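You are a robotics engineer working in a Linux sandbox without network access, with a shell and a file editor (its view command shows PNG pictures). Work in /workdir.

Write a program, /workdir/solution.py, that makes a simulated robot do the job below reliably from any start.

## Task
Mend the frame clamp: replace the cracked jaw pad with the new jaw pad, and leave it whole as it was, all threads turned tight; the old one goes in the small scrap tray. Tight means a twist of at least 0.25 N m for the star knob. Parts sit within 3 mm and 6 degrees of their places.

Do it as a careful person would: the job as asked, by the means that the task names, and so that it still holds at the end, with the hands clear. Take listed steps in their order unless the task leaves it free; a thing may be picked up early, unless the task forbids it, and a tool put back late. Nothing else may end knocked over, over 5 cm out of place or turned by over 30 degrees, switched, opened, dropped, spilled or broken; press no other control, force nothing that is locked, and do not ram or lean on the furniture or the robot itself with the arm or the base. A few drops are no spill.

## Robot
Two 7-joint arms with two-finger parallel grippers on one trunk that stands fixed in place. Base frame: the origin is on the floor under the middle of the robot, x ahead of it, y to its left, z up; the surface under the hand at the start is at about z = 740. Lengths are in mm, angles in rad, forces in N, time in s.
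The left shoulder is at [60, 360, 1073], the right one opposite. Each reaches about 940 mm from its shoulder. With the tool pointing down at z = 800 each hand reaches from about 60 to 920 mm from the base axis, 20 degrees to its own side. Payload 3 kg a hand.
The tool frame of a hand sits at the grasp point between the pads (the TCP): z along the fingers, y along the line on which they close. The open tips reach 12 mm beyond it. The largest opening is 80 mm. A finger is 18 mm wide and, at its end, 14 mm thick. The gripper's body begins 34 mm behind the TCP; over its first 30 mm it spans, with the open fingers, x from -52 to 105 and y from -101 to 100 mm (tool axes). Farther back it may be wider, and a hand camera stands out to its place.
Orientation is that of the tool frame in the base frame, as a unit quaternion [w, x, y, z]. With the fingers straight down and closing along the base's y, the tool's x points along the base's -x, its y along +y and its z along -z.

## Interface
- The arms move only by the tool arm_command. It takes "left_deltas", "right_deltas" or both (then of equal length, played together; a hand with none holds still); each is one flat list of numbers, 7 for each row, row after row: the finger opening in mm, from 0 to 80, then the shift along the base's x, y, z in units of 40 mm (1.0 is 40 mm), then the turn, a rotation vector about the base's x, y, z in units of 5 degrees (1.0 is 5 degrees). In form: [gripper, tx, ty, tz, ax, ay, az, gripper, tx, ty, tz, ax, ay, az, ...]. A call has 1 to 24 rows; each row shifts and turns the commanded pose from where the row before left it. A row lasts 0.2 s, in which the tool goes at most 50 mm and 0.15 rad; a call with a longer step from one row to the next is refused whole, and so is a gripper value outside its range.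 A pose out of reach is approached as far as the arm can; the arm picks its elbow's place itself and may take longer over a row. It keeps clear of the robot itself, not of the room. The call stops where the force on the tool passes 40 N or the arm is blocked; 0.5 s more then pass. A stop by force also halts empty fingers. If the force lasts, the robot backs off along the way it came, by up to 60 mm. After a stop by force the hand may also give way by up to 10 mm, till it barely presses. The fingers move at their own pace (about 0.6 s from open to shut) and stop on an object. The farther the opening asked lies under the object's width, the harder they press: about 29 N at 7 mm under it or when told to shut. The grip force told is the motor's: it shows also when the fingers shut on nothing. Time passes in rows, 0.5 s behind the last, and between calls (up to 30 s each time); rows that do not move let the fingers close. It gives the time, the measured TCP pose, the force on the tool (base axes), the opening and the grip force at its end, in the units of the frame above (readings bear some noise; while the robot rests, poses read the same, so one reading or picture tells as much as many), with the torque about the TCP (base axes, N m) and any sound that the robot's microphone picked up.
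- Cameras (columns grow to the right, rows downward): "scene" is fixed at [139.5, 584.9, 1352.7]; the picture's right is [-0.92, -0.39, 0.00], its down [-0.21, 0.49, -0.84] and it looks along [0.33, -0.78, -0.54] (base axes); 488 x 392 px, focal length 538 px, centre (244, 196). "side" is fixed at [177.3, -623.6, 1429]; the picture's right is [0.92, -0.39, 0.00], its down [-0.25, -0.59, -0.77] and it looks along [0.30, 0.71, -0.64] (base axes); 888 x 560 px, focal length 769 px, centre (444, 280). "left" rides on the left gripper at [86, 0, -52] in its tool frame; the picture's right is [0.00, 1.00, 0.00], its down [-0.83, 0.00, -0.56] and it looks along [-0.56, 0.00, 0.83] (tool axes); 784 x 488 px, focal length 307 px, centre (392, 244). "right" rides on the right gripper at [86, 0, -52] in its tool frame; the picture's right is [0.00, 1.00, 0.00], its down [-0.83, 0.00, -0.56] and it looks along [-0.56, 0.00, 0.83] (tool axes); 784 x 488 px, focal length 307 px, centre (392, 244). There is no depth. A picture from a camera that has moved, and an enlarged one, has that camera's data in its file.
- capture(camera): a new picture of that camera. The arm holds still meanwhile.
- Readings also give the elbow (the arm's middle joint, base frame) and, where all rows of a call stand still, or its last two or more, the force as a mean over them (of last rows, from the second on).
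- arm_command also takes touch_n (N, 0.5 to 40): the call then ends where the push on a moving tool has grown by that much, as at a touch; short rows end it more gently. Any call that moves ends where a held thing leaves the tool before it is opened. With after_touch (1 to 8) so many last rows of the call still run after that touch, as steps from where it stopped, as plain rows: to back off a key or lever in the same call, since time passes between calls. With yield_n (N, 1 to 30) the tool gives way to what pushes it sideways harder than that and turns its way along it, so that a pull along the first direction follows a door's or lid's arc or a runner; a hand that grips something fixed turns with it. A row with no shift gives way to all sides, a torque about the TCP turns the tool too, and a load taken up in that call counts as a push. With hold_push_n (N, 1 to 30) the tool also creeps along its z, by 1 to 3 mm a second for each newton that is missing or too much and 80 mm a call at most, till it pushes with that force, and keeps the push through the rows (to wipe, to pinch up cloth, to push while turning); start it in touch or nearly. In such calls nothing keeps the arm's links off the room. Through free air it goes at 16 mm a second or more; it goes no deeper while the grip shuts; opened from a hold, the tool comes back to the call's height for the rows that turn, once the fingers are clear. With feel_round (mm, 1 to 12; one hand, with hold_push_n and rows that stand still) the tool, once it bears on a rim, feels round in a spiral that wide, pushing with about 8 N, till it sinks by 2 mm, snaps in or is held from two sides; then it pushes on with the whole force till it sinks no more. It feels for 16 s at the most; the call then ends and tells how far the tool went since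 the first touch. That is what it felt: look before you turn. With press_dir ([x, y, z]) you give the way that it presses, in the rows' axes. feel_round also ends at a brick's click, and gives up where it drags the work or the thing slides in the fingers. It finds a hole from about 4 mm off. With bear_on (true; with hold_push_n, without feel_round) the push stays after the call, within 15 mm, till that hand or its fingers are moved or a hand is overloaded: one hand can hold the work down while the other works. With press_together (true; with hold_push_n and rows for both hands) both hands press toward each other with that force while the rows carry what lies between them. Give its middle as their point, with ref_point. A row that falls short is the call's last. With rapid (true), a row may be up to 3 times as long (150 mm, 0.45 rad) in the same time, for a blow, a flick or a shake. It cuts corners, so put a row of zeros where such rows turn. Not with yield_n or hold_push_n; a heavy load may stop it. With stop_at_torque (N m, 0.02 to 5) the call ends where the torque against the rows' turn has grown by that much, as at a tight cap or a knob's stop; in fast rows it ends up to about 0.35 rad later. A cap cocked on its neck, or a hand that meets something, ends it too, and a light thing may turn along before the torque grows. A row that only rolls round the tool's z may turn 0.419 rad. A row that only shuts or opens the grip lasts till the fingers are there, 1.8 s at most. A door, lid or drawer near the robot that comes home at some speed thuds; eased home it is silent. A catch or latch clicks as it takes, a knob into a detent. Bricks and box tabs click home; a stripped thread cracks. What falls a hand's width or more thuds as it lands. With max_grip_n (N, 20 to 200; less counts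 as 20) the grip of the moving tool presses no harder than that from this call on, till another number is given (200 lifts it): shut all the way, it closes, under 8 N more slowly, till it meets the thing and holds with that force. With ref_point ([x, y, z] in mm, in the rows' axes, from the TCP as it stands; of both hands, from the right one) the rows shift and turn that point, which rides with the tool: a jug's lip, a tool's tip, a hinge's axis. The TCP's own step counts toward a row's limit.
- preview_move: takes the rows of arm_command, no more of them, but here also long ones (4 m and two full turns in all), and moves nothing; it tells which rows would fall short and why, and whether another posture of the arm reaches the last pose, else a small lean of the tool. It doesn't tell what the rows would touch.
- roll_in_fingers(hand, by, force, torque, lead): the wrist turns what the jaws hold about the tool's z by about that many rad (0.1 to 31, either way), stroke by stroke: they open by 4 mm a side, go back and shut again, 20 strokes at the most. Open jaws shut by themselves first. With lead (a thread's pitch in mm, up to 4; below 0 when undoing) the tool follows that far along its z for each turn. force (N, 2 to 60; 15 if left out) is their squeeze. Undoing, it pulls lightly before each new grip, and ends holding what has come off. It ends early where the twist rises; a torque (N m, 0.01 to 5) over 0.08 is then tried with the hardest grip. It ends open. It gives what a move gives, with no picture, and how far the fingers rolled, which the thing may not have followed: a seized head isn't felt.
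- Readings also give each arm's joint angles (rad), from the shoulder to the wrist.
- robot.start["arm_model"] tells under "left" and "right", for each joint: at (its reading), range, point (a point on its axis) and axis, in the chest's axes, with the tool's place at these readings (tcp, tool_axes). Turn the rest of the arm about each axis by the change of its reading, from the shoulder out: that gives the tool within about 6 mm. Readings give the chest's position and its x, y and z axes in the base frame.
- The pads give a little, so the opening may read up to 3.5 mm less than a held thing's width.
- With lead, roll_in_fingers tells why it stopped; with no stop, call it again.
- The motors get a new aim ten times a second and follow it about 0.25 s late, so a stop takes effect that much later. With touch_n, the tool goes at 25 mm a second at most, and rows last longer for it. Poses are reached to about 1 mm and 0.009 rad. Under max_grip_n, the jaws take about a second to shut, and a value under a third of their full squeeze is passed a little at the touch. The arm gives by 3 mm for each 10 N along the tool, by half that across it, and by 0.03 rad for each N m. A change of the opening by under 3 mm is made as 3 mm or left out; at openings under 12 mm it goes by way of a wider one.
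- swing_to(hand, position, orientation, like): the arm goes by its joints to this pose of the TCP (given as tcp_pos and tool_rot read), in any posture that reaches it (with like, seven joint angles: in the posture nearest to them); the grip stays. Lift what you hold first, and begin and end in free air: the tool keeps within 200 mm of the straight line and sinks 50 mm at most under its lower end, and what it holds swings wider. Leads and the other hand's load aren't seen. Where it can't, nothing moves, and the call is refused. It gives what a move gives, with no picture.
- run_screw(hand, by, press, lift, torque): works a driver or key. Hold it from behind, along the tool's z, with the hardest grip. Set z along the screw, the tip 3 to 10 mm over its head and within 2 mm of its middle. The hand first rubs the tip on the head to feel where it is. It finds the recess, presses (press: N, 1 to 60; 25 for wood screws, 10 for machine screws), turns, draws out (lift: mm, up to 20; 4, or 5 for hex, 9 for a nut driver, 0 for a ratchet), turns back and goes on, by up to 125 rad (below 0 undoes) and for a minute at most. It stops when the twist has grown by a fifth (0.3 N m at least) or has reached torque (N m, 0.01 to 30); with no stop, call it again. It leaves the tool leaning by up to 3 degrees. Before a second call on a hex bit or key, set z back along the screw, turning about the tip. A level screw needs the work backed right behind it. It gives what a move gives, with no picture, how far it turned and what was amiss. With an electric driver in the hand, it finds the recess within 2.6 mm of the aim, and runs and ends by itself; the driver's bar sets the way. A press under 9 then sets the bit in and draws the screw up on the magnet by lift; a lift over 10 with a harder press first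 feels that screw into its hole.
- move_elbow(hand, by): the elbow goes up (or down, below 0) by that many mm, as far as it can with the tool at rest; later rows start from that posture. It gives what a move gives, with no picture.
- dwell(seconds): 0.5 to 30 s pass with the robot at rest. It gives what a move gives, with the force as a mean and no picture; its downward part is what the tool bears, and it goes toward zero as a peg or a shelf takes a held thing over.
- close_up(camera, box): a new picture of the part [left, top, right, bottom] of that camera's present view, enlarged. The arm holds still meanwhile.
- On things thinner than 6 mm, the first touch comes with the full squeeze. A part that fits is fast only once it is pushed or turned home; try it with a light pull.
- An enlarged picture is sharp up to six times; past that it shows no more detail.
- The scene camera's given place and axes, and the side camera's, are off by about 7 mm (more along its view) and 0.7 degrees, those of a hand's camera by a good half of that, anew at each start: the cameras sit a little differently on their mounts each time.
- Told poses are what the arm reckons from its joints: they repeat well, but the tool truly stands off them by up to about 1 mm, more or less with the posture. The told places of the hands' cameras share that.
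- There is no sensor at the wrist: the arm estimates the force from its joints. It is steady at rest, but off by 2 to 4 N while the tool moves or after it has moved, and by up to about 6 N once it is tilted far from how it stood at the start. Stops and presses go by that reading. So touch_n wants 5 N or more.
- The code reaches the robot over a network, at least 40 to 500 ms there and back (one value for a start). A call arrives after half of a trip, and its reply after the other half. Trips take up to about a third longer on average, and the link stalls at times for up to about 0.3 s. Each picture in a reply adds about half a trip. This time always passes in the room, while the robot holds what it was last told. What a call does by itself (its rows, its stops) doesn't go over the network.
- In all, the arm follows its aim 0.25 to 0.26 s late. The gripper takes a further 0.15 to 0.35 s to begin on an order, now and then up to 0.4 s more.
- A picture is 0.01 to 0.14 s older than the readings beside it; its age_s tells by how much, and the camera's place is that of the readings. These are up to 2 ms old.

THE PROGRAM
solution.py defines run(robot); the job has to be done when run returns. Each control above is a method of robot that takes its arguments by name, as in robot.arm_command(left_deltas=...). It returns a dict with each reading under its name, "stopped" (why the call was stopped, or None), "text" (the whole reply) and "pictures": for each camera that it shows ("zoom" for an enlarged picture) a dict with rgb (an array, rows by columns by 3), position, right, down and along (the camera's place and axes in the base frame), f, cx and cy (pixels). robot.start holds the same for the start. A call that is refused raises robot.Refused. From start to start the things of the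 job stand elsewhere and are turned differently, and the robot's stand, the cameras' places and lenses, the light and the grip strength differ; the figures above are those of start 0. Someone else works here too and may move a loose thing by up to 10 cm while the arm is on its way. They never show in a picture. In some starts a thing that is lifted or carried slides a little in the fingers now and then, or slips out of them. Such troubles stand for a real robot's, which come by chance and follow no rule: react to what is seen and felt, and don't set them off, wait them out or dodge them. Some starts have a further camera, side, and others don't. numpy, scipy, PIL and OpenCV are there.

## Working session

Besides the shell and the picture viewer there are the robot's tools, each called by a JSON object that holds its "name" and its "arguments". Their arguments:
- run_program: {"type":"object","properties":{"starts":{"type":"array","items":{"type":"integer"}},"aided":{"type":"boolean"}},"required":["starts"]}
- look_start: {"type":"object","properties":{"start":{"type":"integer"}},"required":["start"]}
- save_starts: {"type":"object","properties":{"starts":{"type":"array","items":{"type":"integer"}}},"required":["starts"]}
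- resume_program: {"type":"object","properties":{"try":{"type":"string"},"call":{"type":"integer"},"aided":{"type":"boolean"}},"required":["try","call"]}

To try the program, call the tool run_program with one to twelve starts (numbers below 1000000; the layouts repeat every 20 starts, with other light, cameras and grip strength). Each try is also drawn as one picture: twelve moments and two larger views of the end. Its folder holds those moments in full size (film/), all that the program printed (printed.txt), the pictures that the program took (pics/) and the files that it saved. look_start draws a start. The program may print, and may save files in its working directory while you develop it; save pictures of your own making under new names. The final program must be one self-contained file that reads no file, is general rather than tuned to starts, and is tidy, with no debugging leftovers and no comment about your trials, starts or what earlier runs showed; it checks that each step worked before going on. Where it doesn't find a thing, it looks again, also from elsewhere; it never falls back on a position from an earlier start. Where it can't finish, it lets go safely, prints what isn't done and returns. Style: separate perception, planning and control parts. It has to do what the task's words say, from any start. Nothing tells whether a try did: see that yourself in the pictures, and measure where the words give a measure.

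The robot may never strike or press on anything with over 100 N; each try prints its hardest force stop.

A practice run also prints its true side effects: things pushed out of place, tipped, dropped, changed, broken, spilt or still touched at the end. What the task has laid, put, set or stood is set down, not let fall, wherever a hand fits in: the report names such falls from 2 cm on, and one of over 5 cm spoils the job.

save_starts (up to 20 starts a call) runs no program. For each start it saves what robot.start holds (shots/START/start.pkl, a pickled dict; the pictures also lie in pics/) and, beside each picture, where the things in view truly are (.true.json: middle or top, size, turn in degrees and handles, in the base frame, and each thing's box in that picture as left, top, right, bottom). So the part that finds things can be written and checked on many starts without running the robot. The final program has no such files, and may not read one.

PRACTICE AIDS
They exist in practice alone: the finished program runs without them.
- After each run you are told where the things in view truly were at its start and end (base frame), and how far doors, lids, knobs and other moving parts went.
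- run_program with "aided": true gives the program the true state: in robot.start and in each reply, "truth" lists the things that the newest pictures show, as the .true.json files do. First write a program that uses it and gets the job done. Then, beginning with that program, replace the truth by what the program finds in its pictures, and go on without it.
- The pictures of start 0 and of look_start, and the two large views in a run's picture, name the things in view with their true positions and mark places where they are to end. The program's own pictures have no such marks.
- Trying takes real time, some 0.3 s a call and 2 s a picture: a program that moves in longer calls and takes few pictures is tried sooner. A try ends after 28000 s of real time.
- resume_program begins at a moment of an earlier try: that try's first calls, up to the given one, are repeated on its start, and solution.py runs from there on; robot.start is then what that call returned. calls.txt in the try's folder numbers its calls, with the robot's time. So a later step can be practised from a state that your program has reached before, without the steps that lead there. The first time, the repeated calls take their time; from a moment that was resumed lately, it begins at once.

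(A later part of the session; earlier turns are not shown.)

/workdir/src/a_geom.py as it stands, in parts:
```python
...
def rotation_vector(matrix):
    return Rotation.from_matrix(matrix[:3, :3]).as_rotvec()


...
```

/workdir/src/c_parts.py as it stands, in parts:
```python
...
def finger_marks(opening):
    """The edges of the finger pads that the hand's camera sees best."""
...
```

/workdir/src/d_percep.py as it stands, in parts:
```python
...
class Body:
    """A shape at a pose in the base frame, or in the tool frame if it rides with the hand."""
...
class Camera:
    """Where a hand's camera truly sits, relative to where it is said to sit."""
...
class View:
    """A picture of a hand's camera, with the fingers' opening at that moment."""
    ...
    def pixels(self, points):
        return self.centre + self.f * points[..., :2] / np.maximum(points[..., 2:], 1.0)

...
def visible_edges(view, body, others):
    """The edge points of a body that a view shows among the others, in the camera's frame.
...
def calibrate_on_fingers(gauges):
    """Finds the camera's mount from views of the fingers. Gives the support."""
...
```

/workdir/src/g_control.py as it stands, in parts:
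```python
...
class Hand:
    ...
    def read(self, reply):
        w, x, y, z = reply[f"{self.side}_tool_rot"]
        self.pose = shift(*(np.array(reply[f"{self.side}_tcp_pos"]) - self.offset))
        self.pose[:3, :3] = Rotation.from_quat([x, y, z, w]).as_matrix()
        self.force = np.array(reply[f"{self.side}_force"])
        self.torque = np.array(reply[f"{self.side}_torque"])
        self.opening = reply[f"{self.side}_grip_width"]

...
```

{"name": "run_program", "arguments": {"starts": [1,2,3,4,5,6,7,8,9,10,11,12], "aided": true}}

```text
start 1: the program ran to its end; ended at 24 s after 20 calls; force stops 0; side effects: none; picture: runs/010_start1/film.png
truly, at the start (base frame, mm): new jaw pad middle [392.0, 4.0, 764.0], turned 26.0 degrees; clamp upper jaw middle [490.0, -17.0, 810.0], turned -90.0 degrees; thrust washer middle [490.0, -31.0, 822.0], turned -90.0 degrees; star knob middle [489.0, -31.0, 839.0], turned -90.0 degrees; cracked jaw pad middle [490.0, 20.0, 784.0], turned -90.0 degrees; clamp scrap top [520.0, -235.0, 753.0], turned -90.0 degrees; frame clamp leaflet middle [743.0, 68.0, 873.0], turned -95.0 degrees; small scrap tray middle [520.0, -235.0, 763.0], turned -90.0 degrees; folded green t-shirt middle [674.0, -544.0, 769.0], turned -89.0 degrees; folded green t-shirt middle [691.0, -539.0, 749.0], turned -91.0 degrees; clamp lower jaw middle [490.0, -53.0, 792.0], turned -90.0 degrees; green crew t-shirt middle [644.0, 509.0, 797.0], its own corners (two of the hem, then the upper outer ends) [[552.0, 545.0, 746.0], [591.0, 515.0, 745.0], [536.0, 420.0, 754.0], [555.0, 480.0, 745.0]], the middle of its top edge [682.0, 504.0, 841.0], 11% lying open; frame clamp kit board middle [445.0, -30.0, 751.0], turned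 -90.0 degrees
truly, at the end (base frame, mm): new jaw pad middle [392.0, 4.0, 764.0], turned 26.0 degrees; clamp upper jaw middle [490.0, -17.0, 810.0], turned -90.0 degrees; thrust washer middle [490.0, -31.0, 822.0], turned -90.0 degrees; star knob middle [489.0, -31.0, 839.0], turned -90.0 degrees; cracked jaw pad middle [490.0, 20.0, 784.0], turned -90.0 degrees; clamp scrap top [520.0, -235.0, 753.0], turned -90.0 degrees; clamp lower jaw middle [490.0, -53.0, 792.0], turned -90.0 degrees; frame clamp kit board middle [445.0, -30.0, 751.0], turned -90.0 degrees; frame clamp leaflet middle [743.0, 68.0, 873.0], turned -95.0 degrees; small scrap tray middle [520.0, -235.0, 763.0], turned -90.0 degrees; folded green t-shirt middle [674.0, -544.0, 769.0], turned -89.0 degrees; folded green t-shirt middle [691.0, -539.0, 749.0], turned -91.0 degrees
done 24.1

start 2: the program ran to its end; ended at 28 s after 20 calls; force stops 0; side effects: none; picture: runs/010_start2/film.png
truly, at the start (base frame, mm): new jaw pad middle [497.0, 148.0, 764.0], turned 159.0 degrees; clamp upper jaw middle [590.0, -67.0, 810.0], turned -90.0 degrees; thrust washer middle [590.0, -81.0, 822.0], turned -90.0 degrees; star knob middle [589.0, -81.0, 839.0], turned -90.0 degrees; cracked jaw pad middle [590.0, -30.0, 784.0], turned -90.0 degrees; clamp scrap top [620.0, -285.0, 753.0], turned -90.0 degrees; small scrap tray middle [620.0, -285.0, 763.0], turned -90.0 degrees; clamp lower jaw middle [590.0, -103.0, 792.0], turned -90.0 degrees; frame clamp kit board middle [545.0, -80.0, 751.0], turned -90.0 degrees; green crew t-shirt middle [744.0, 459.0, 797.0], its own corners (two of the hem, then the upper outer ends) [[652.0, 495.0, 746.0], [691.0, 465.0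, 745.0], [636.0, 370.0, 754.0], [655.0, 430.0, 745.0]], the middle of its top edge [782.0, 454.0, 841.0], 11% lying open
truly, at the end (base frame, mm): new jaw pad middle [497.0, 148.0, 764.0], turned 159.0 degrees; clamp upper jaw middle [590.0, -67.0, 810.0], turned -90.0 degrees; thrust washer middle [590.0, -81.0, 822.0], turned -90.0 degrees; star knob middle [589.0, -81.0, 839.0], turned -90.0 degrees; cracked jaw pad middle [590.0, -30.0, 784.0], turned -90.0 degrees; clamp scrap top [620.0, -285.0, 753.0], turned -90.0 degrees; clamp lower jaw middle [590.0, -103.0, 792.0], turned -90.0 degrees; frame clamp kit board middle [545.0, -80.0, 751.0], turned -90.0 degrees; small scrap tray middle [620.0, -285.0, 763.0], turned -90.0 degrees; frame clamp leaflet middle [882.0, -111.0, 873.0], turned -87.0 degrees
done 27.6

start 3: the program ran to its end; ended at 27 s after 20 calls; force stops 0; side effects: none; picture: runs/010_start3/film.png
truly, at the start (base frame, mm): new jaw pad middle [374.0, 173.0, 764.0], turned -135.0 degrees; clamp upper jaw middle [490.0, -17.0, 810.0], turned -90.0 degrees; thrust washer middle [490.0, -31.0, 822.0], turned -90.0 degrees; star knob middle [489.0, -31.0, 839.0], turned -90.0 degrees; cracked jaw pad middle [490.0, 20.0, 784.0], turned -90.0 degrees; clamp scrap top [520.0, -235.0, 753.0], turned -90.0 degrees; small scrap tray middle [520.0, -235.0, 763.0], turned -90.0 degrees; green crew t-shirt middle [644.0, 509.0, 797.0], its own corners (two of the hem, then the upper outer ends) [[553.0, 545.0, 746.0], [592.0, 515.0, 745.0], [537.0, 420.0, 754.0], [555.0, 480.0, 745.0]], the middle of its top edge [682.0, 504.0, 841.0], 11% lying open; folded green t-shirt middle [674.0, -544.0, 769.0], turned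 -89.0 degrees; clamp lower jaw middle [490.0, -53.0, 792.0], turned -90.0 degrees; folded green t-shirt middle [691.0, -539.0, 749.0], turned -91.0 degrees; frame clamp leaflet middle [741.0, 18.0, 873.0], turned -93.0 degrees; shirt basket middle [640.0, 510.0, 762.0], turned 90.0 degrees; frame clamp kit board middle [445.0, -30.0, 751.0], turned -90.0 degrees
truly, at the end (base frame, mm): new jaw pad middle [374.0, 173.0, 764.0], turned -135.0 degrees; clamp upper jaw middle [490.0, -17.0, 810.0], turned -90.0 degrees; thrust washer middle [490.0, -31.0, 822.0], turned -90.0 degrees; star knob middle [489.0, -31.0, 839.0], turned -90.0 degrees; cracked jaw pad middle [490.0, 20.0, 784.0], turned -90.0 degrees; clamp scrap top [520.0, -235.0, 753.0], turned -90.0 degrees; clamp lower jaw middle [490.0, -53.0, 792.0], turned -90.0 degrees; frame clamp kit board middle [445.0, -30.0, 751.0], turned -90.0 degrees; frame clamp leaflet middle [741.0, 18.0, 873.0], turned -93.0 degrees; small scrap tray middle [520.0, -235.0, 763.0], turned -90.0 degrees; folded green t-shirt middle [674.0, -544.0, 769.0], turned -89.0 degrees; folded green t-shirt middle [691.0, -539.0, 749.0], turned -91.0 degrees
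done 26.9

start 4: the program ran to its end; ended at 20 s after 20 calls; force stops 0; side effects: none; picture: runs/010_start4/film.png
truly, at the start (base frame, mm): new jaw pad middle [475.0, 110.0, 764.0], turned 75.0 degrees; clamp upper jaw middle [540.0, 133.0, 810.0], turned -90.0 degrees; thrust washer middle [540.0, 119.0, 822.0], turned -90.0 degrees; star knob middle [538.0, 119.0, 839.0], turned -90.0 degrees; cracked jaw pad middle [540.0, 170.0, 784.0], turned -90.0 degrees; clamp scrap top [570.0, -85.0, 753.0], turned -90.0 degrees; small scrap tray middle [570.0, -85.0, 763.0], turned -90.0 degrees; clamp lower jaw middle [540.0, 97.0, 792.0], turned -90.0 degrees; frame clamp kit board middle [495.0, 120.0, 751.0], turned -90.0 degrees; frame clamp leaflet middle [813.0, 40.0, 873.0], turned -91.0 degrees
truly, at the end (base frame, mm): new jaw pad middle [475.0, 110.0, 764.0], turned 75.0 degrees; clamp upper jaw middle [540.0, 133.0, 810.0], turned -90.0 degrees; thrust washer middle [540.0, 119.0, 822.0], turned -90.0 degrees; star knob middle [538.0, 119.0, 839.0], turned -90.0 degrees; cracked jaw pad middle [540.0, 170.0, 784.0], turned -90.0 degrees; clamp scrap top [570.0, -85.0, 753.0], turned -90.0 degrees; clamp lower jaw middle [540.0, 97.0, 792.0], turned -90.0 degrees; frame clamp kit board middle [495.0, 120.0, 751.0], turned -90.0 degrees; small scrap tray middle [570.0, -85.0, 763.0], turned -90.0 degrees; frame clamp leaflet middle [813.0, 40.0, 873.0], turned -91.0 degrees
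done 20.2

start 5: the program ran to its end; ended at 28 s after 20 calls; force stops 0; side effects: none; picture: runs/010_start5/film.png
truly, at the start (base frame, mm): new jaw pad middle [491.0, 168.0, 764.0], turned -61.0 degrees; clamp upper jaw middle [540.0, 33.0, 810.0], turned -90.0 degrees; thrust washer middle [540.0, 19.0, 822.0], turned -90.0 degrees; star knob middle [539.0, 19.0, 839.0], turned -90.0 degrees; cracked jaw pad middle [540.0, 70.0, 784.0], turned -90.0 degrees; clamp scrap top [570.0, -185.0, 753.0], turned -90.0 degrees; small scrap tray middle [570.0, -185.0, 763.0], turned -90.0 degrees; clamp lower jaw middle [540.0, -3.0, 792.0], turned -90.0 degrees; frame clamp kit board middle [495.0, 20.0, 751.0], turned -90.0 degrees; frame clamp leaflet middle [795.0, 115.0, 873.0], turned -85.0 degrees; folded green t-shirt middle [724.0, -494.0, 769.0], turned -89.0 degrees; folded green t-shirt middle [741.0, -489.0, 749.0], turned -91.0 degrees
truly, at the end (base frame, mm): new jaw pad middle [491.0, 168.0, 764.0], turned -61.0 degrees; clamp upper jaw middle [540.0, 33.0, 810.0], turned -90.0 degrees; thrust washer middle [540.0, 19.0, 822.0], turned -90.0 degrees; star knob middle [539.0, 19.0, 839.0], turned -90.0 degrees; cracked jaw pad middle [540.0, 70.0, 784.0], turned -90.0 degrees; clamp scrap top [570.0, -185.0, 753.0], turned -90.0 degrees; clamp lower jaw middle [540.0, -3.0, 792.0], turned -90.0 degrees; frame clamp kit board middle [495.0, 20.0, 751.0], turned -90.0 degrees; frame clamp leaflet middle [795.0, 115.0, 873.0], turned -85.0 degrees; small scrap tray middle [570.0, -185.0, 763.0], turned -90.0 degrees
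done 28.1

start 6: the program ran to its end; ended at 24 s after 20 calls; force stops 0; side effects: none; picture: runs/010_start6/film.png
truly, at the start (base frame, mm): new jaw pad middle [492.0, 177.0, 764.0], turned -52.0 degrees; clamp upper jaw middle [490.0, -67.0, 810.0], turned -90.0 degrees; thrust washer middle [490.0, -81.0, 822.0], turned -90.0 degrees; star knob middle [489.0, -81.0, 839.0], turned -90.0 degrees; cracked jaw pad middle [490.0, -30.0, 784.0], turned -90.0 degrees; clamp scrap top [520.0, -285.0, 753.0], turned -90.0 degrees; green crew t-shirt middle [644.0, 459.0, 797.0], its own corners (two of the hem, then the upper outer ends) [[552.0, 495.0, 746.0], [591.0, 465.0, 745.0], [536.0, 370.0, 754.0], [555.0, 430.0, 745.0]], the middle of its top edge [682.0, 454.0, 841.0], 11% lying open; small scrap tray middle [520.0, -285.0, 763.0], turned -90.0 degrees; frame clamp leaflet middle [770.0, -31.0, 873.0], turned -88.0 degrees; shirt basket middle [640.0, 460.0, 762.0], turned 90.0 degrees; folded green t-shirt middle [674.0, -594.0, 769.0], turned -89.0 degrees; folded green t-shirt middle [691.0, -589.0, 749.0], turned -91.0 degrees; clamp lower jaw middle [490.0, -103.0, 792.0], turned -90.0 degrees
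truly, at the end (base frame, mm): new jaw pad middle [492.0, 177.0, 764.0], turned -52.0 degrees; clamp upper jaw middle [490.0, -67.0, 810.0], turned -90.0 degrees; thrust washer middle [490.0, -81.0, 822.0], turned -90.0 degrees; star knob middle [489.0, -81.0, 839.0], turned -90.0 degrees; cracked jaw pad middle [490.0, -30.0, 784.0], turned -90.0 degrees; clamp scrap top [520.0, -285.0, 753.0], turned -90.0 degrees; clamp lower jaw middle [490.0, -103.0, 792.0], turned -90.0 degrees; frame clamp kit board middle [445.0, -80.0, 751.0], turned -90.0 degrees; frame clamp leaflet middle [770.0, -31.0, 873.0], turned -88.0 degrees; small scrap tray middle [520.0, -285.0, 763.0], turned -90.0 degrees; folded green t-shirt middle [674.0, -594.0, 769.0], turned -89.0 degrees; folded green t-shirt middle [691.0, -589.0, 749.0], turned -91.0 degrees
done 24.1

start 7: the program ran to its end; ended at 20 s after 20 calls; force stops 0; side effects: none; picture: runs/010_start7/film.png
truly, at the start (base frame, mm): new jaw pad middle [441.0, 174.0, 764.0], turned 139.0 degrees; clamp upper jaw middle [490.0, -17.0, 810.0], turned -90.0 degrees; thrust washer middle [490.0, -31.0, 822.0], turned -90.0 degrees; star knob middle [489.0, -31.0, 839.0], turned -90.0 degrees; cracked jaw pad middle [490.0, 20.0, 784.0], turned -90.0 degrees; clamp scrap top [520.0, -235.0, 753.0], turned -90.0 degrees; small scrap tray middle [520.0, -235.0, 763.0], turned -90.0 degrees; green crew t-shirt middle [644.0, 509.0, 797.0], its own corners (two of the hem, then the upper outer ends) [[553.0, 545.0, 746.0], [592.0, 515.0, 745.0], [537.0, 420.0, 754.0], [555.0, 480.0, 745.0]], the middle of its top edge [682.0, 504.0, 841.0], 11% lying open; frame clamp leaflet middle [789.0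, -5.0, 873.0], turned -88.0 degrees; shirt basket middle [640.0, 510.0, 762.0], turned 90.0 degrees; clamp lower jaw middle [490.0, -53.0, 792.0], turned -90.0 degrees; frame clamp kit board middle [445.0, -30.0, 751.0], turned -90.0 degrees
truly, at the end (base frame, mm): new jaw pad middle [441.0, 174.0, 764.0], turned 139.0 degrees; clamp upper jaw middle [490.0, -17.0, 810.0], turned -90.0 degrees; thrust washer middle [490.0, -31.0, 822.0], turned -90.0 degrees; star knob middle [489.0, -31.0, 839.0], turned -90.0 degrees; cracked jaw pad middle [490.0, 20.0, 784.0], turned -90.0 degrees; clamp scrap top [520.0, -235.0, 753.0], turned -90.0 degrees; clamp lower jaw middle [490.0, -53.0, 792.0], turned -90.0 degrees; frame clamp kit board middle [445.0, -30.0, 751.0], turned -90.0 degrees; small scrap tray middle [520.0, -235.0, 763.0], turned -90.0 degrees; frame clamp leaflet middle [789.0, -5.0, 873.0], turned -88.0 degrees; folded green t-shirt middle [674.0, -544.0, 769.0], turned -89.0 degrees; folded green t-shirt middle [691.0, -539.0, 749.0], turned -91.0 degrees
done 20.2

start 8: the program ran to its end; ended at 29 s after 20 calls; force stops 0; side effects: none; picture: runs/010_start8/film.png
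truly, at the start (base frame, mm): new jaw pad middle [484.0, 210.0, 764.0], turned -127.0 degrees; clamp upper jaw middle [490.0, 83.0, 810.0], turned -90.0 degrees; thrust washer middle [490.0, 69.0, 822.0], turned -90.0 degrees; star knob middle [488.0, 69.0, 839.0], turned -90.0 degrees; cracked jaw pad middle [490.0, 120.0, 784.0], turned -90.0 degrees; clamp scrap top [520.0, -135.0, 753.0], turned -90.0 degrees; small scrap tray middle [520.0, -135.0, 763.0], turned -90.0 degrees; frame clamp leaflet middle [771.0, -7.0, 873.0], turned -101.0 degrees; folded green t-shirt middle [674.0, -444.0, 769.0], turned -89.0 degrees; clamp lower jaw middle [490.0, 47.0, 792.0], turned -90.0 degrees; folded green t-shirt middle [691.0, -439.0, 749.0], turned -91.0 degrees; frame clamp kit board middle [445.0, 70.0, 751.0], turned -90.0 degrees
truly, at the end (base frame, mm): new jaw pad middle [484.0, 210.0, 764.0], turned -127.0 degrees; clamp upper jaw middle [490.0, 83.0, 810.0], turned -90.0 degrees; thrust washer middle [490.0, 69.0, 822.0], turned -90.0 degrees; star knob middle [488.0, 69.0, 839.0], turned -90.0 degrees; cracked jaw pad middle [490.0, 120.0, 784.0], turned -90.0 degrees; clamp scrap top [520.0, -135.0, 753.0], turned -90.0 degrees; clamp lower jaw middle [490.0, 47.0, 792.0], turned -90.0 degrees; frame clamp kit board middle [445.0, 70.0, 751.0], turned -90.0 degrees; small scrap tray middle [520.0, -135.0, 763.0], turned -90.0 degrees; frame clamp leaflet middle [771.0, -7.0, 873.0], turned -101.0 degrees; folded green t-shirt middle [674.0, -444.0, 769.0], turned -89.0 degrees; folded green t-shirt middle [691.0, -439.0, 749.0], turned -91.0 degrees
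done 29.2

start 9: the program ran to its end; ended at 32 s after 20 calls; force stops 0; side effects: none; picture: runs/010_start9/film.png
truly, at the start (base frame, mm): new jaw pad middle [393.0, 138.0, 764.0], turned -170.0 degrees; clamp upper jaw middle [490.0, 83.0, 810.0], turned -90.0 degrees; thrust washer middle [490.0, 69.0, 822.0], turned -90.0 degrees; star knob middle [488.0, 69.0, 839.0], turned -90.0 degrees; cracked jaw pad middle [490.0, 120.0, 784.0], turned -90.0 degrees; clamp scrap top [520.0, -135.0, 753.0], turned -90.0 degrees; small scrap tray middle [520.0, -135.0, 763.0], turned -90.0 degrees; clamp lower jaw middle [490.0, 47.0, 792.0], turned -90.0 degrees; frame clamp kit board middle [445.0, 70.0, 751.0], turned -90.0 degrees; frame clamp leaflet middle [785.0, 106.0, 873.0], turned -92.0 degrees; green crew t-shirt middle [644.0, 609.0, 797.0], its own corners (two of the hem, then the upper outer ends) [[552.0, 645.0, 746.0], [591.0, 615.0, 745.0], [536.0, 520.0, 754.0], [555.0, 580.0, 745.0]], the middle of its top edge [682.0, 604.0, 841.0], 11% lying open; shirt basket middle [640.0, 610.0, 762.0], turned 90.0 degrees
truly, at the end (base frame, mm): new jaw pad middle [393.0, 138.0, 764.0], turned -170.0 degrees; clamp upper jaw middle [490.0, 83.0, 810.0], turned -90.0 degrees; thrust washer middle [490.0, 69.0, 822.0], turned -90.0 degrees; star knob middle [488.0, 69.0, 839.0], turned -90.0 degrees; cracked jaw pad middle [490.0, 120.0, 784.0], turned -90.0 degrees; clamp scrap top [520.0, -135.0, 753.0], turned -90.0 degrees; clamp lower jaw middle [490.0, 47.0, 792.0], turned -90.0 degrees; frame clamp kit board middle [445.0, 70.0, 751.0], turned -90.0 degrees; small scrap tray middle [520.0, -135.0, 763.0], turned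 -90.0 degrees; frame clamp leaflet middle [785.0, 106.0, 873.0], turned -92.0 degrees; folded green t-shirt middle [674.0, -444.0, 769.0], turned -89.0 degrees; folded green t-shirt middle [691.0, -439.0, 749.0], turned -91.0 degrees
done 31.4

start 10: the program ran to its end; ended at 19 s after 20 calls; force stops 0; side effects: none; picture: runs/010_start10/film.png
truly, at the start (base frame, mm): new jaw pad middle [567.0, -7.0, 764.0], turned -36.0 degrees; clamp upper jaw middle [640.0, 33.0, 810.0], turned -90.0 degrees; thrust washer middle [640.0, 19.0, 822.0], turned -90.0 degrees; star knob middle [639.0, 19.0, 839.0], turned -90.0 degrees; cracked jaw pad middle [640.0, 70.0, 784.0], turned -90.0 degrees; clamp scrap top [670.0, -185.0, 753.0], turned -90.0 degrees; small scrap tray middle [670.0, -185.0, 763.0], turned -90.0 degrees; frame clamp kit board middle [595.0, 20.0, 751.0], turned -90.0 degrees; clamp lower jaw middle [640.0, -3.0, 792.0], turned -90.0 degrees; folded green t-shirt middle [824.0, -494.0, 769.0], turned -89.0 degrees
truly, at the end (base frame, mm): new jaw pad middle [567.0, -7.0, 764.0], turned -36.0 degrees; clamp upper jaw middle [640.0, 33.0, 810.0], turned -90.0 degrees; thrust washer middle [640.0, 19.0, 822.0], turned -90.0 degrees; star knob middle [639.0, 19.0, 839.0], turned -90.0 degrees; cracked jaw pad middle [640.0, 70.0, 784.0], turned -90.0 degrees; clamp scrap top [670.0, -185.0, 753.0], turned -90.0 degrees; clamp lower jaw middle [640.0, -3.0, 792.0], turned -90.0 degrees; frame clamp kit board middle [595.0, 20.0, 751.0], turned -90.0 degrees; frame clamp leaflet middle [932.0, 24.0, 873.0], turned -89.0 degrees; small scrap tray middle [670.0, -185.0, 763.0], turned -90.0 degrees
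done 18.9

start 11: the program ran to its end; ended at 22 s after 20 calls; force stops 0; side effects: none; picture: runs/010_start11/film.png
truly, at the start (base frame, mm): new jaw pad middle [511.0, 212.0, 764.0], turned 77.0 degrees; clamp upper jaw middle [590.0, 133.0, 810.0], turned -90.0 degrees; thrust washer middle [590.0, 119.0, 822.0], turned -90.0 degrees; star knob middle [589.0, 119.0, 839.0], turned -90.0 degrees; cracked jaw pad middle [590.0, 170.0, 784.0], turned -90.0 degrees; clamp scrap top [620.0, -85.0, 753.0], turned -90.0 degrees; small scrap tray middle [620.0, -85.0, 763.0], turned -90.0 degrees; clamp lower jaw middle [590.0, 97.0, 792.0], turned -90.0 degrees; frame clamp kit board middle [545.0, 120.0, 751.0], turned -90.0 degrees; folded green t-shirt middle [774.0, -394.0, 769.0], turned -89.0 degrees; folded green t-shirt middle [791.0, -389.0, 749.0], turned -91.0 degrees; frame clamp leaflet middle [857.0, 134.0, 873.0], turned -86.0 degrees
truly, at the end (base frame, mm): new jaw pad middle [511.0, 212.0, 764.0], turned 77.0 degrees; clamp upper jaw middle [590.0, 133.0, 810.0], turned -90.0 degrees; thrust washer middle [590.0, 119.0, 822.0], turned -90.0 degrees; star knob middle [589.0, 119.0, 839.0], turned -90.0 degrees; cracked jaw pad middle [590.0, 170.0, 784.0], turned -90.0 degrees; clamp scrap top [620.0, -85.0, 753.0], turned -90.0 degrees; clamp lower jaw middle [590.0, 97.0, 792.0], turned -90.0 degrees; frame clamp kit board middle [545.0, 120.0, 751.0], turned -90.0 degrees; frame clamp leaflet middle [857.0, 134.0, 873.0], turned -86.0 degrees; small scrap tray middle [620.0, -85.0, 763.0], turned -90.0 degrees
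done 21.9

start 12: the program ran to its end; ended at 25 s after 20 calls; force stops 0; side effects: none; picture: runs/010_start12/film.png
truly, at the start (base frame, mm): new jaw pad middle [455.0, 128.0, 764.0], turned 102.0 degrees; clamp upper jaw middle [540.0, -67.0, 810.0], turned -90.0 degrees; thrust washer middle [540.0, -81.0, 822.0], turned -90.0 degrees; star knob middle [539.0, -81.0, 839.0], turned -90.0 degrees; cracked jaw pad middle [540.0, -30.0, 784.0], turned -90.0 degrees; clamp scrap top [570.0, -285.0, 753.0], turned -90.0 degrees; small scrap tray middle [570.0, -285.0, 763.0], turned -90.0 degrees; clamp lower jaw middle [540.0, -103.0, 792.0], turned -90.0 degrees; frame clamp kit board middle [495.0, -80.0, 751.0], turned -90.0 degrees; green crew t-shirt middle [694.0, 459.0, 797.0], its own corners (two of the hem, then the upper outer ends) [[603.0, 495.0, 746.0], [642.0, 465.0, 745.0], [587.0, 370.0, 754.0], [605.0, 430.0, 745.0]], the middle of its top edge [732.0, 454.0, 841.0], 11% lying open; frame clamp leaflet middle [808.0, -176.0, 873.0], turned -93.0 degrees
truly, at the end (base frame, mm): new jaw pad middle [455.0, 128.0, 764.0], turned 102.0 degrees; clamp upper jaw middle [540.0, -67.0, 810.0], turned -90.0 degrees; thrust washer middle [540.0, -81.0, 822.0], turned -90.0 degrees; star knob middle [539.0, -81.0, 839.0], turned -90.0 degrees; cracked jaw pad middle [540.0, -30.0, 784.0], turned -90.0 degrees; clamp scrap top [570.0, -285.0, 753.0], turned -90.0 degrees; clamp lower jaw middle [540.0, -103.0, 792.0], turned -90.0 degrees; frame clamp kit board middle [495.0, -80.0, 751.0], turned -90.0 degrees; small scrap tray middle [570.0, -285.0, 763.0], turned -90.0 degrees; frame clamp leaflet middle [808.0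, -176.0, 873.0], turned -93.0 degrees
done 24.4
```

```bash
cd /workdir; ls runs
```

```text
002_start0
003_start0
004_start0
005_start0
006_start0
007_start0
008_start0
009_start0
010_start1
010_start10
010_start11
010_start12
010_start2
010_start3
010_start4
010_start5
010_start6
010_start7
010_start8
010_start9
```

```bash
cd /workdir; cat > dev.py <<'E'
import pickle,numpy as np,cv2,sys,glob,os,time,json
for _f in [0]:
    exec(compile(''.join(open(f).read() for f in sorted(glob.glob('/workdir/src/[a-z]_*.py'))),'solution_all.py','exec'),globals())
def draw(view,bodies,sc=1,name=''):
    im=cv2.resize(view.rgb[:,:,::-1].copy(),None,fx=sc,fy=sc,interpolation=cv2.INTER_CUBIC)
    for b in bodies:
        if b.pose is None: continue
        pts,along,l=visible_edges(view,b,[x for x in bodies if x.pose is not None])
        for (u,v) in (view.pixels(pts)+0.5)*sc-0.5:
            cv2.circle(im,(int(round(u*16)),int(round(v*16))),14,(255,0,255),-1,cv2.LINE_AA,4)
    cv2.putText(im,name,(3,20),0,0.7,(0,255,255),2)
    return im
def sheet(ims,cols,out='v/a.png',sc=1):
    ims=list(ims); h,w=ims[0].shape[:2]
    ims=[cv2.resize(i,(int(w*sc),int(h*sc)),interpolation=cv2.INTER_AREA) for i in ims]
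    while len(ims)%cols: ims.append(np.zeros_like(ims[0]))
    cv2.imwrite(out,np.vstack([np.hstack(ims[i:i+cols]) for i in range(0,len(ims),cols)]))
def show(T): return f"{np.round(T[:3,3],2)} rv={np.round(np.degrees(rotation_vector(T)),2)}"
def data(s,run='010'):
    out,tr=pickle.load(open(f'runs/{run}_start{s}/data.pkl','rb')); L,R=Camera(),Camera()
    return {n:View(p,R if n[0]=='r' else L,w) for n,(p,w) in out.items()},tr
E
cat > t1.py <<'E'
from dev import *
ims=[];ims2=[]
for s in range(1,13):
    V,tr=data(s); ims.append(draw(V['survey'],[],name=str(s)))
    for a,b in (('f70','f24'),('r70','r24')):
        t=time.time(); sup=calibrate_on_fingers([V[a],V[b]])
        print(s,a[0],round(sup,2),show(V[a].camera.correction),round(time.time()-t,2))
        if (s+(a[0]=='r'))%2: ims2.append(draw(V[b],[Body(finger_marks(V[b].opening),np.eye(4),True)],name=f'{s}{b}'))
sheet(ims,3,sc=0.66); sheet(ims2,4,'v/b.png',0.5)
E
python3 t1.py
```

```text
1 f 0.91 [ 1.72 -0.71  1.26] rv=[-0.02 -0.12 -0.2 ] 0.19
1 r 0.98 [-0.38 -0.03  3.6 ] rv=[-0.03  0.1   0.23] 0.14
2 f 0.9 [-3.6   1.85 -1.18] rv=[-0.02 -0.11 -0.12] 0.12
2 r 0.95 [-0.08  1.42 -7.89] rv=[-0.04 -0.07 -0.14] 0.12
3 f 0.89 [-0.1   1.79 -5.05] rv=[0.01 0.04 0.06] 0.12
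3 r 0.99 [ 0.35  1.74 -2.59] rv=[-0.   -0.03 -0.13] 0.12
4 f 0.91 [-1.48 -1.48  3.07] rv=[ 0.02 -0.09 -0.2 ] 0.11
4 r 0.99 [0.64 4.61 6.82] rv=[ 0.02 -0.19 -0.28] 0.13
5 f 0.89 [-1.   -1.72 -4.4 ] rv=[-0.03 -0.08 -0.22] 0.13
5 r 0.98 [ 2.29  1.16 -7.38] rv=[-0.08  0.14  0.18] 0.12
6 f 0.91 [ 3.31 -1.75 -1.01] rv=[ 0.02  0.06 -0.  ] 0.11
6 r 0.97 [-2.18 -2.   -0.73] rv=[-0.02 -0.04  0.09] 0.12
7 f 0.9 [-0.32 -1.17  4.11] rv=[0.05 0.07 0.03] 0.13
7 r 0.99 [-2.15  0.35 -0.92] rv=[ 0.05 -0.1  -0.14] 0.13
8 f 0.91 [-6.69 -0.54 -2.77] rv=[ 0.01 -0.12 -0.22] 0.13
8 r 0.98 [ 0.73 -0.56  3.15] rv=[-0.01 -0.04 -0.14] 0.13
9 f 0.92 [ 2.9  -0.17 -7.45] rv=[-0.02  0.01 -0.08] 0.14
9 r 0.98 [ 1.17  0.3  -4.27] rv=[-0.01  0.01  0.07] 0.13
10 f 0.93 [ 0.43  4.61 -1.51] rv=[ 0.03 -0.07  0.05] 0.14
10 r 0.97 [-0.15  2.04 -0.38] rv=[-0.01 -0.07 -0.22] 0.12
11 f 0.94 [1.65 1.88 2.55] rv=[-0.01 -0.05 -0.13] 0.11
11 r 0.98 [-4.53 -1.12 -1.81] rv=[ 0.06 -0.14 -0.06] 0.11
12 f 0.91 [-4.23 -3.29  7.52] rv=[ 0.07 -0.03 -0.13] 0.13
12 r 0.97 [-3.2   2.48 -2.75] rv=[ 0.01 -0.2  -0.21] 0.12
```

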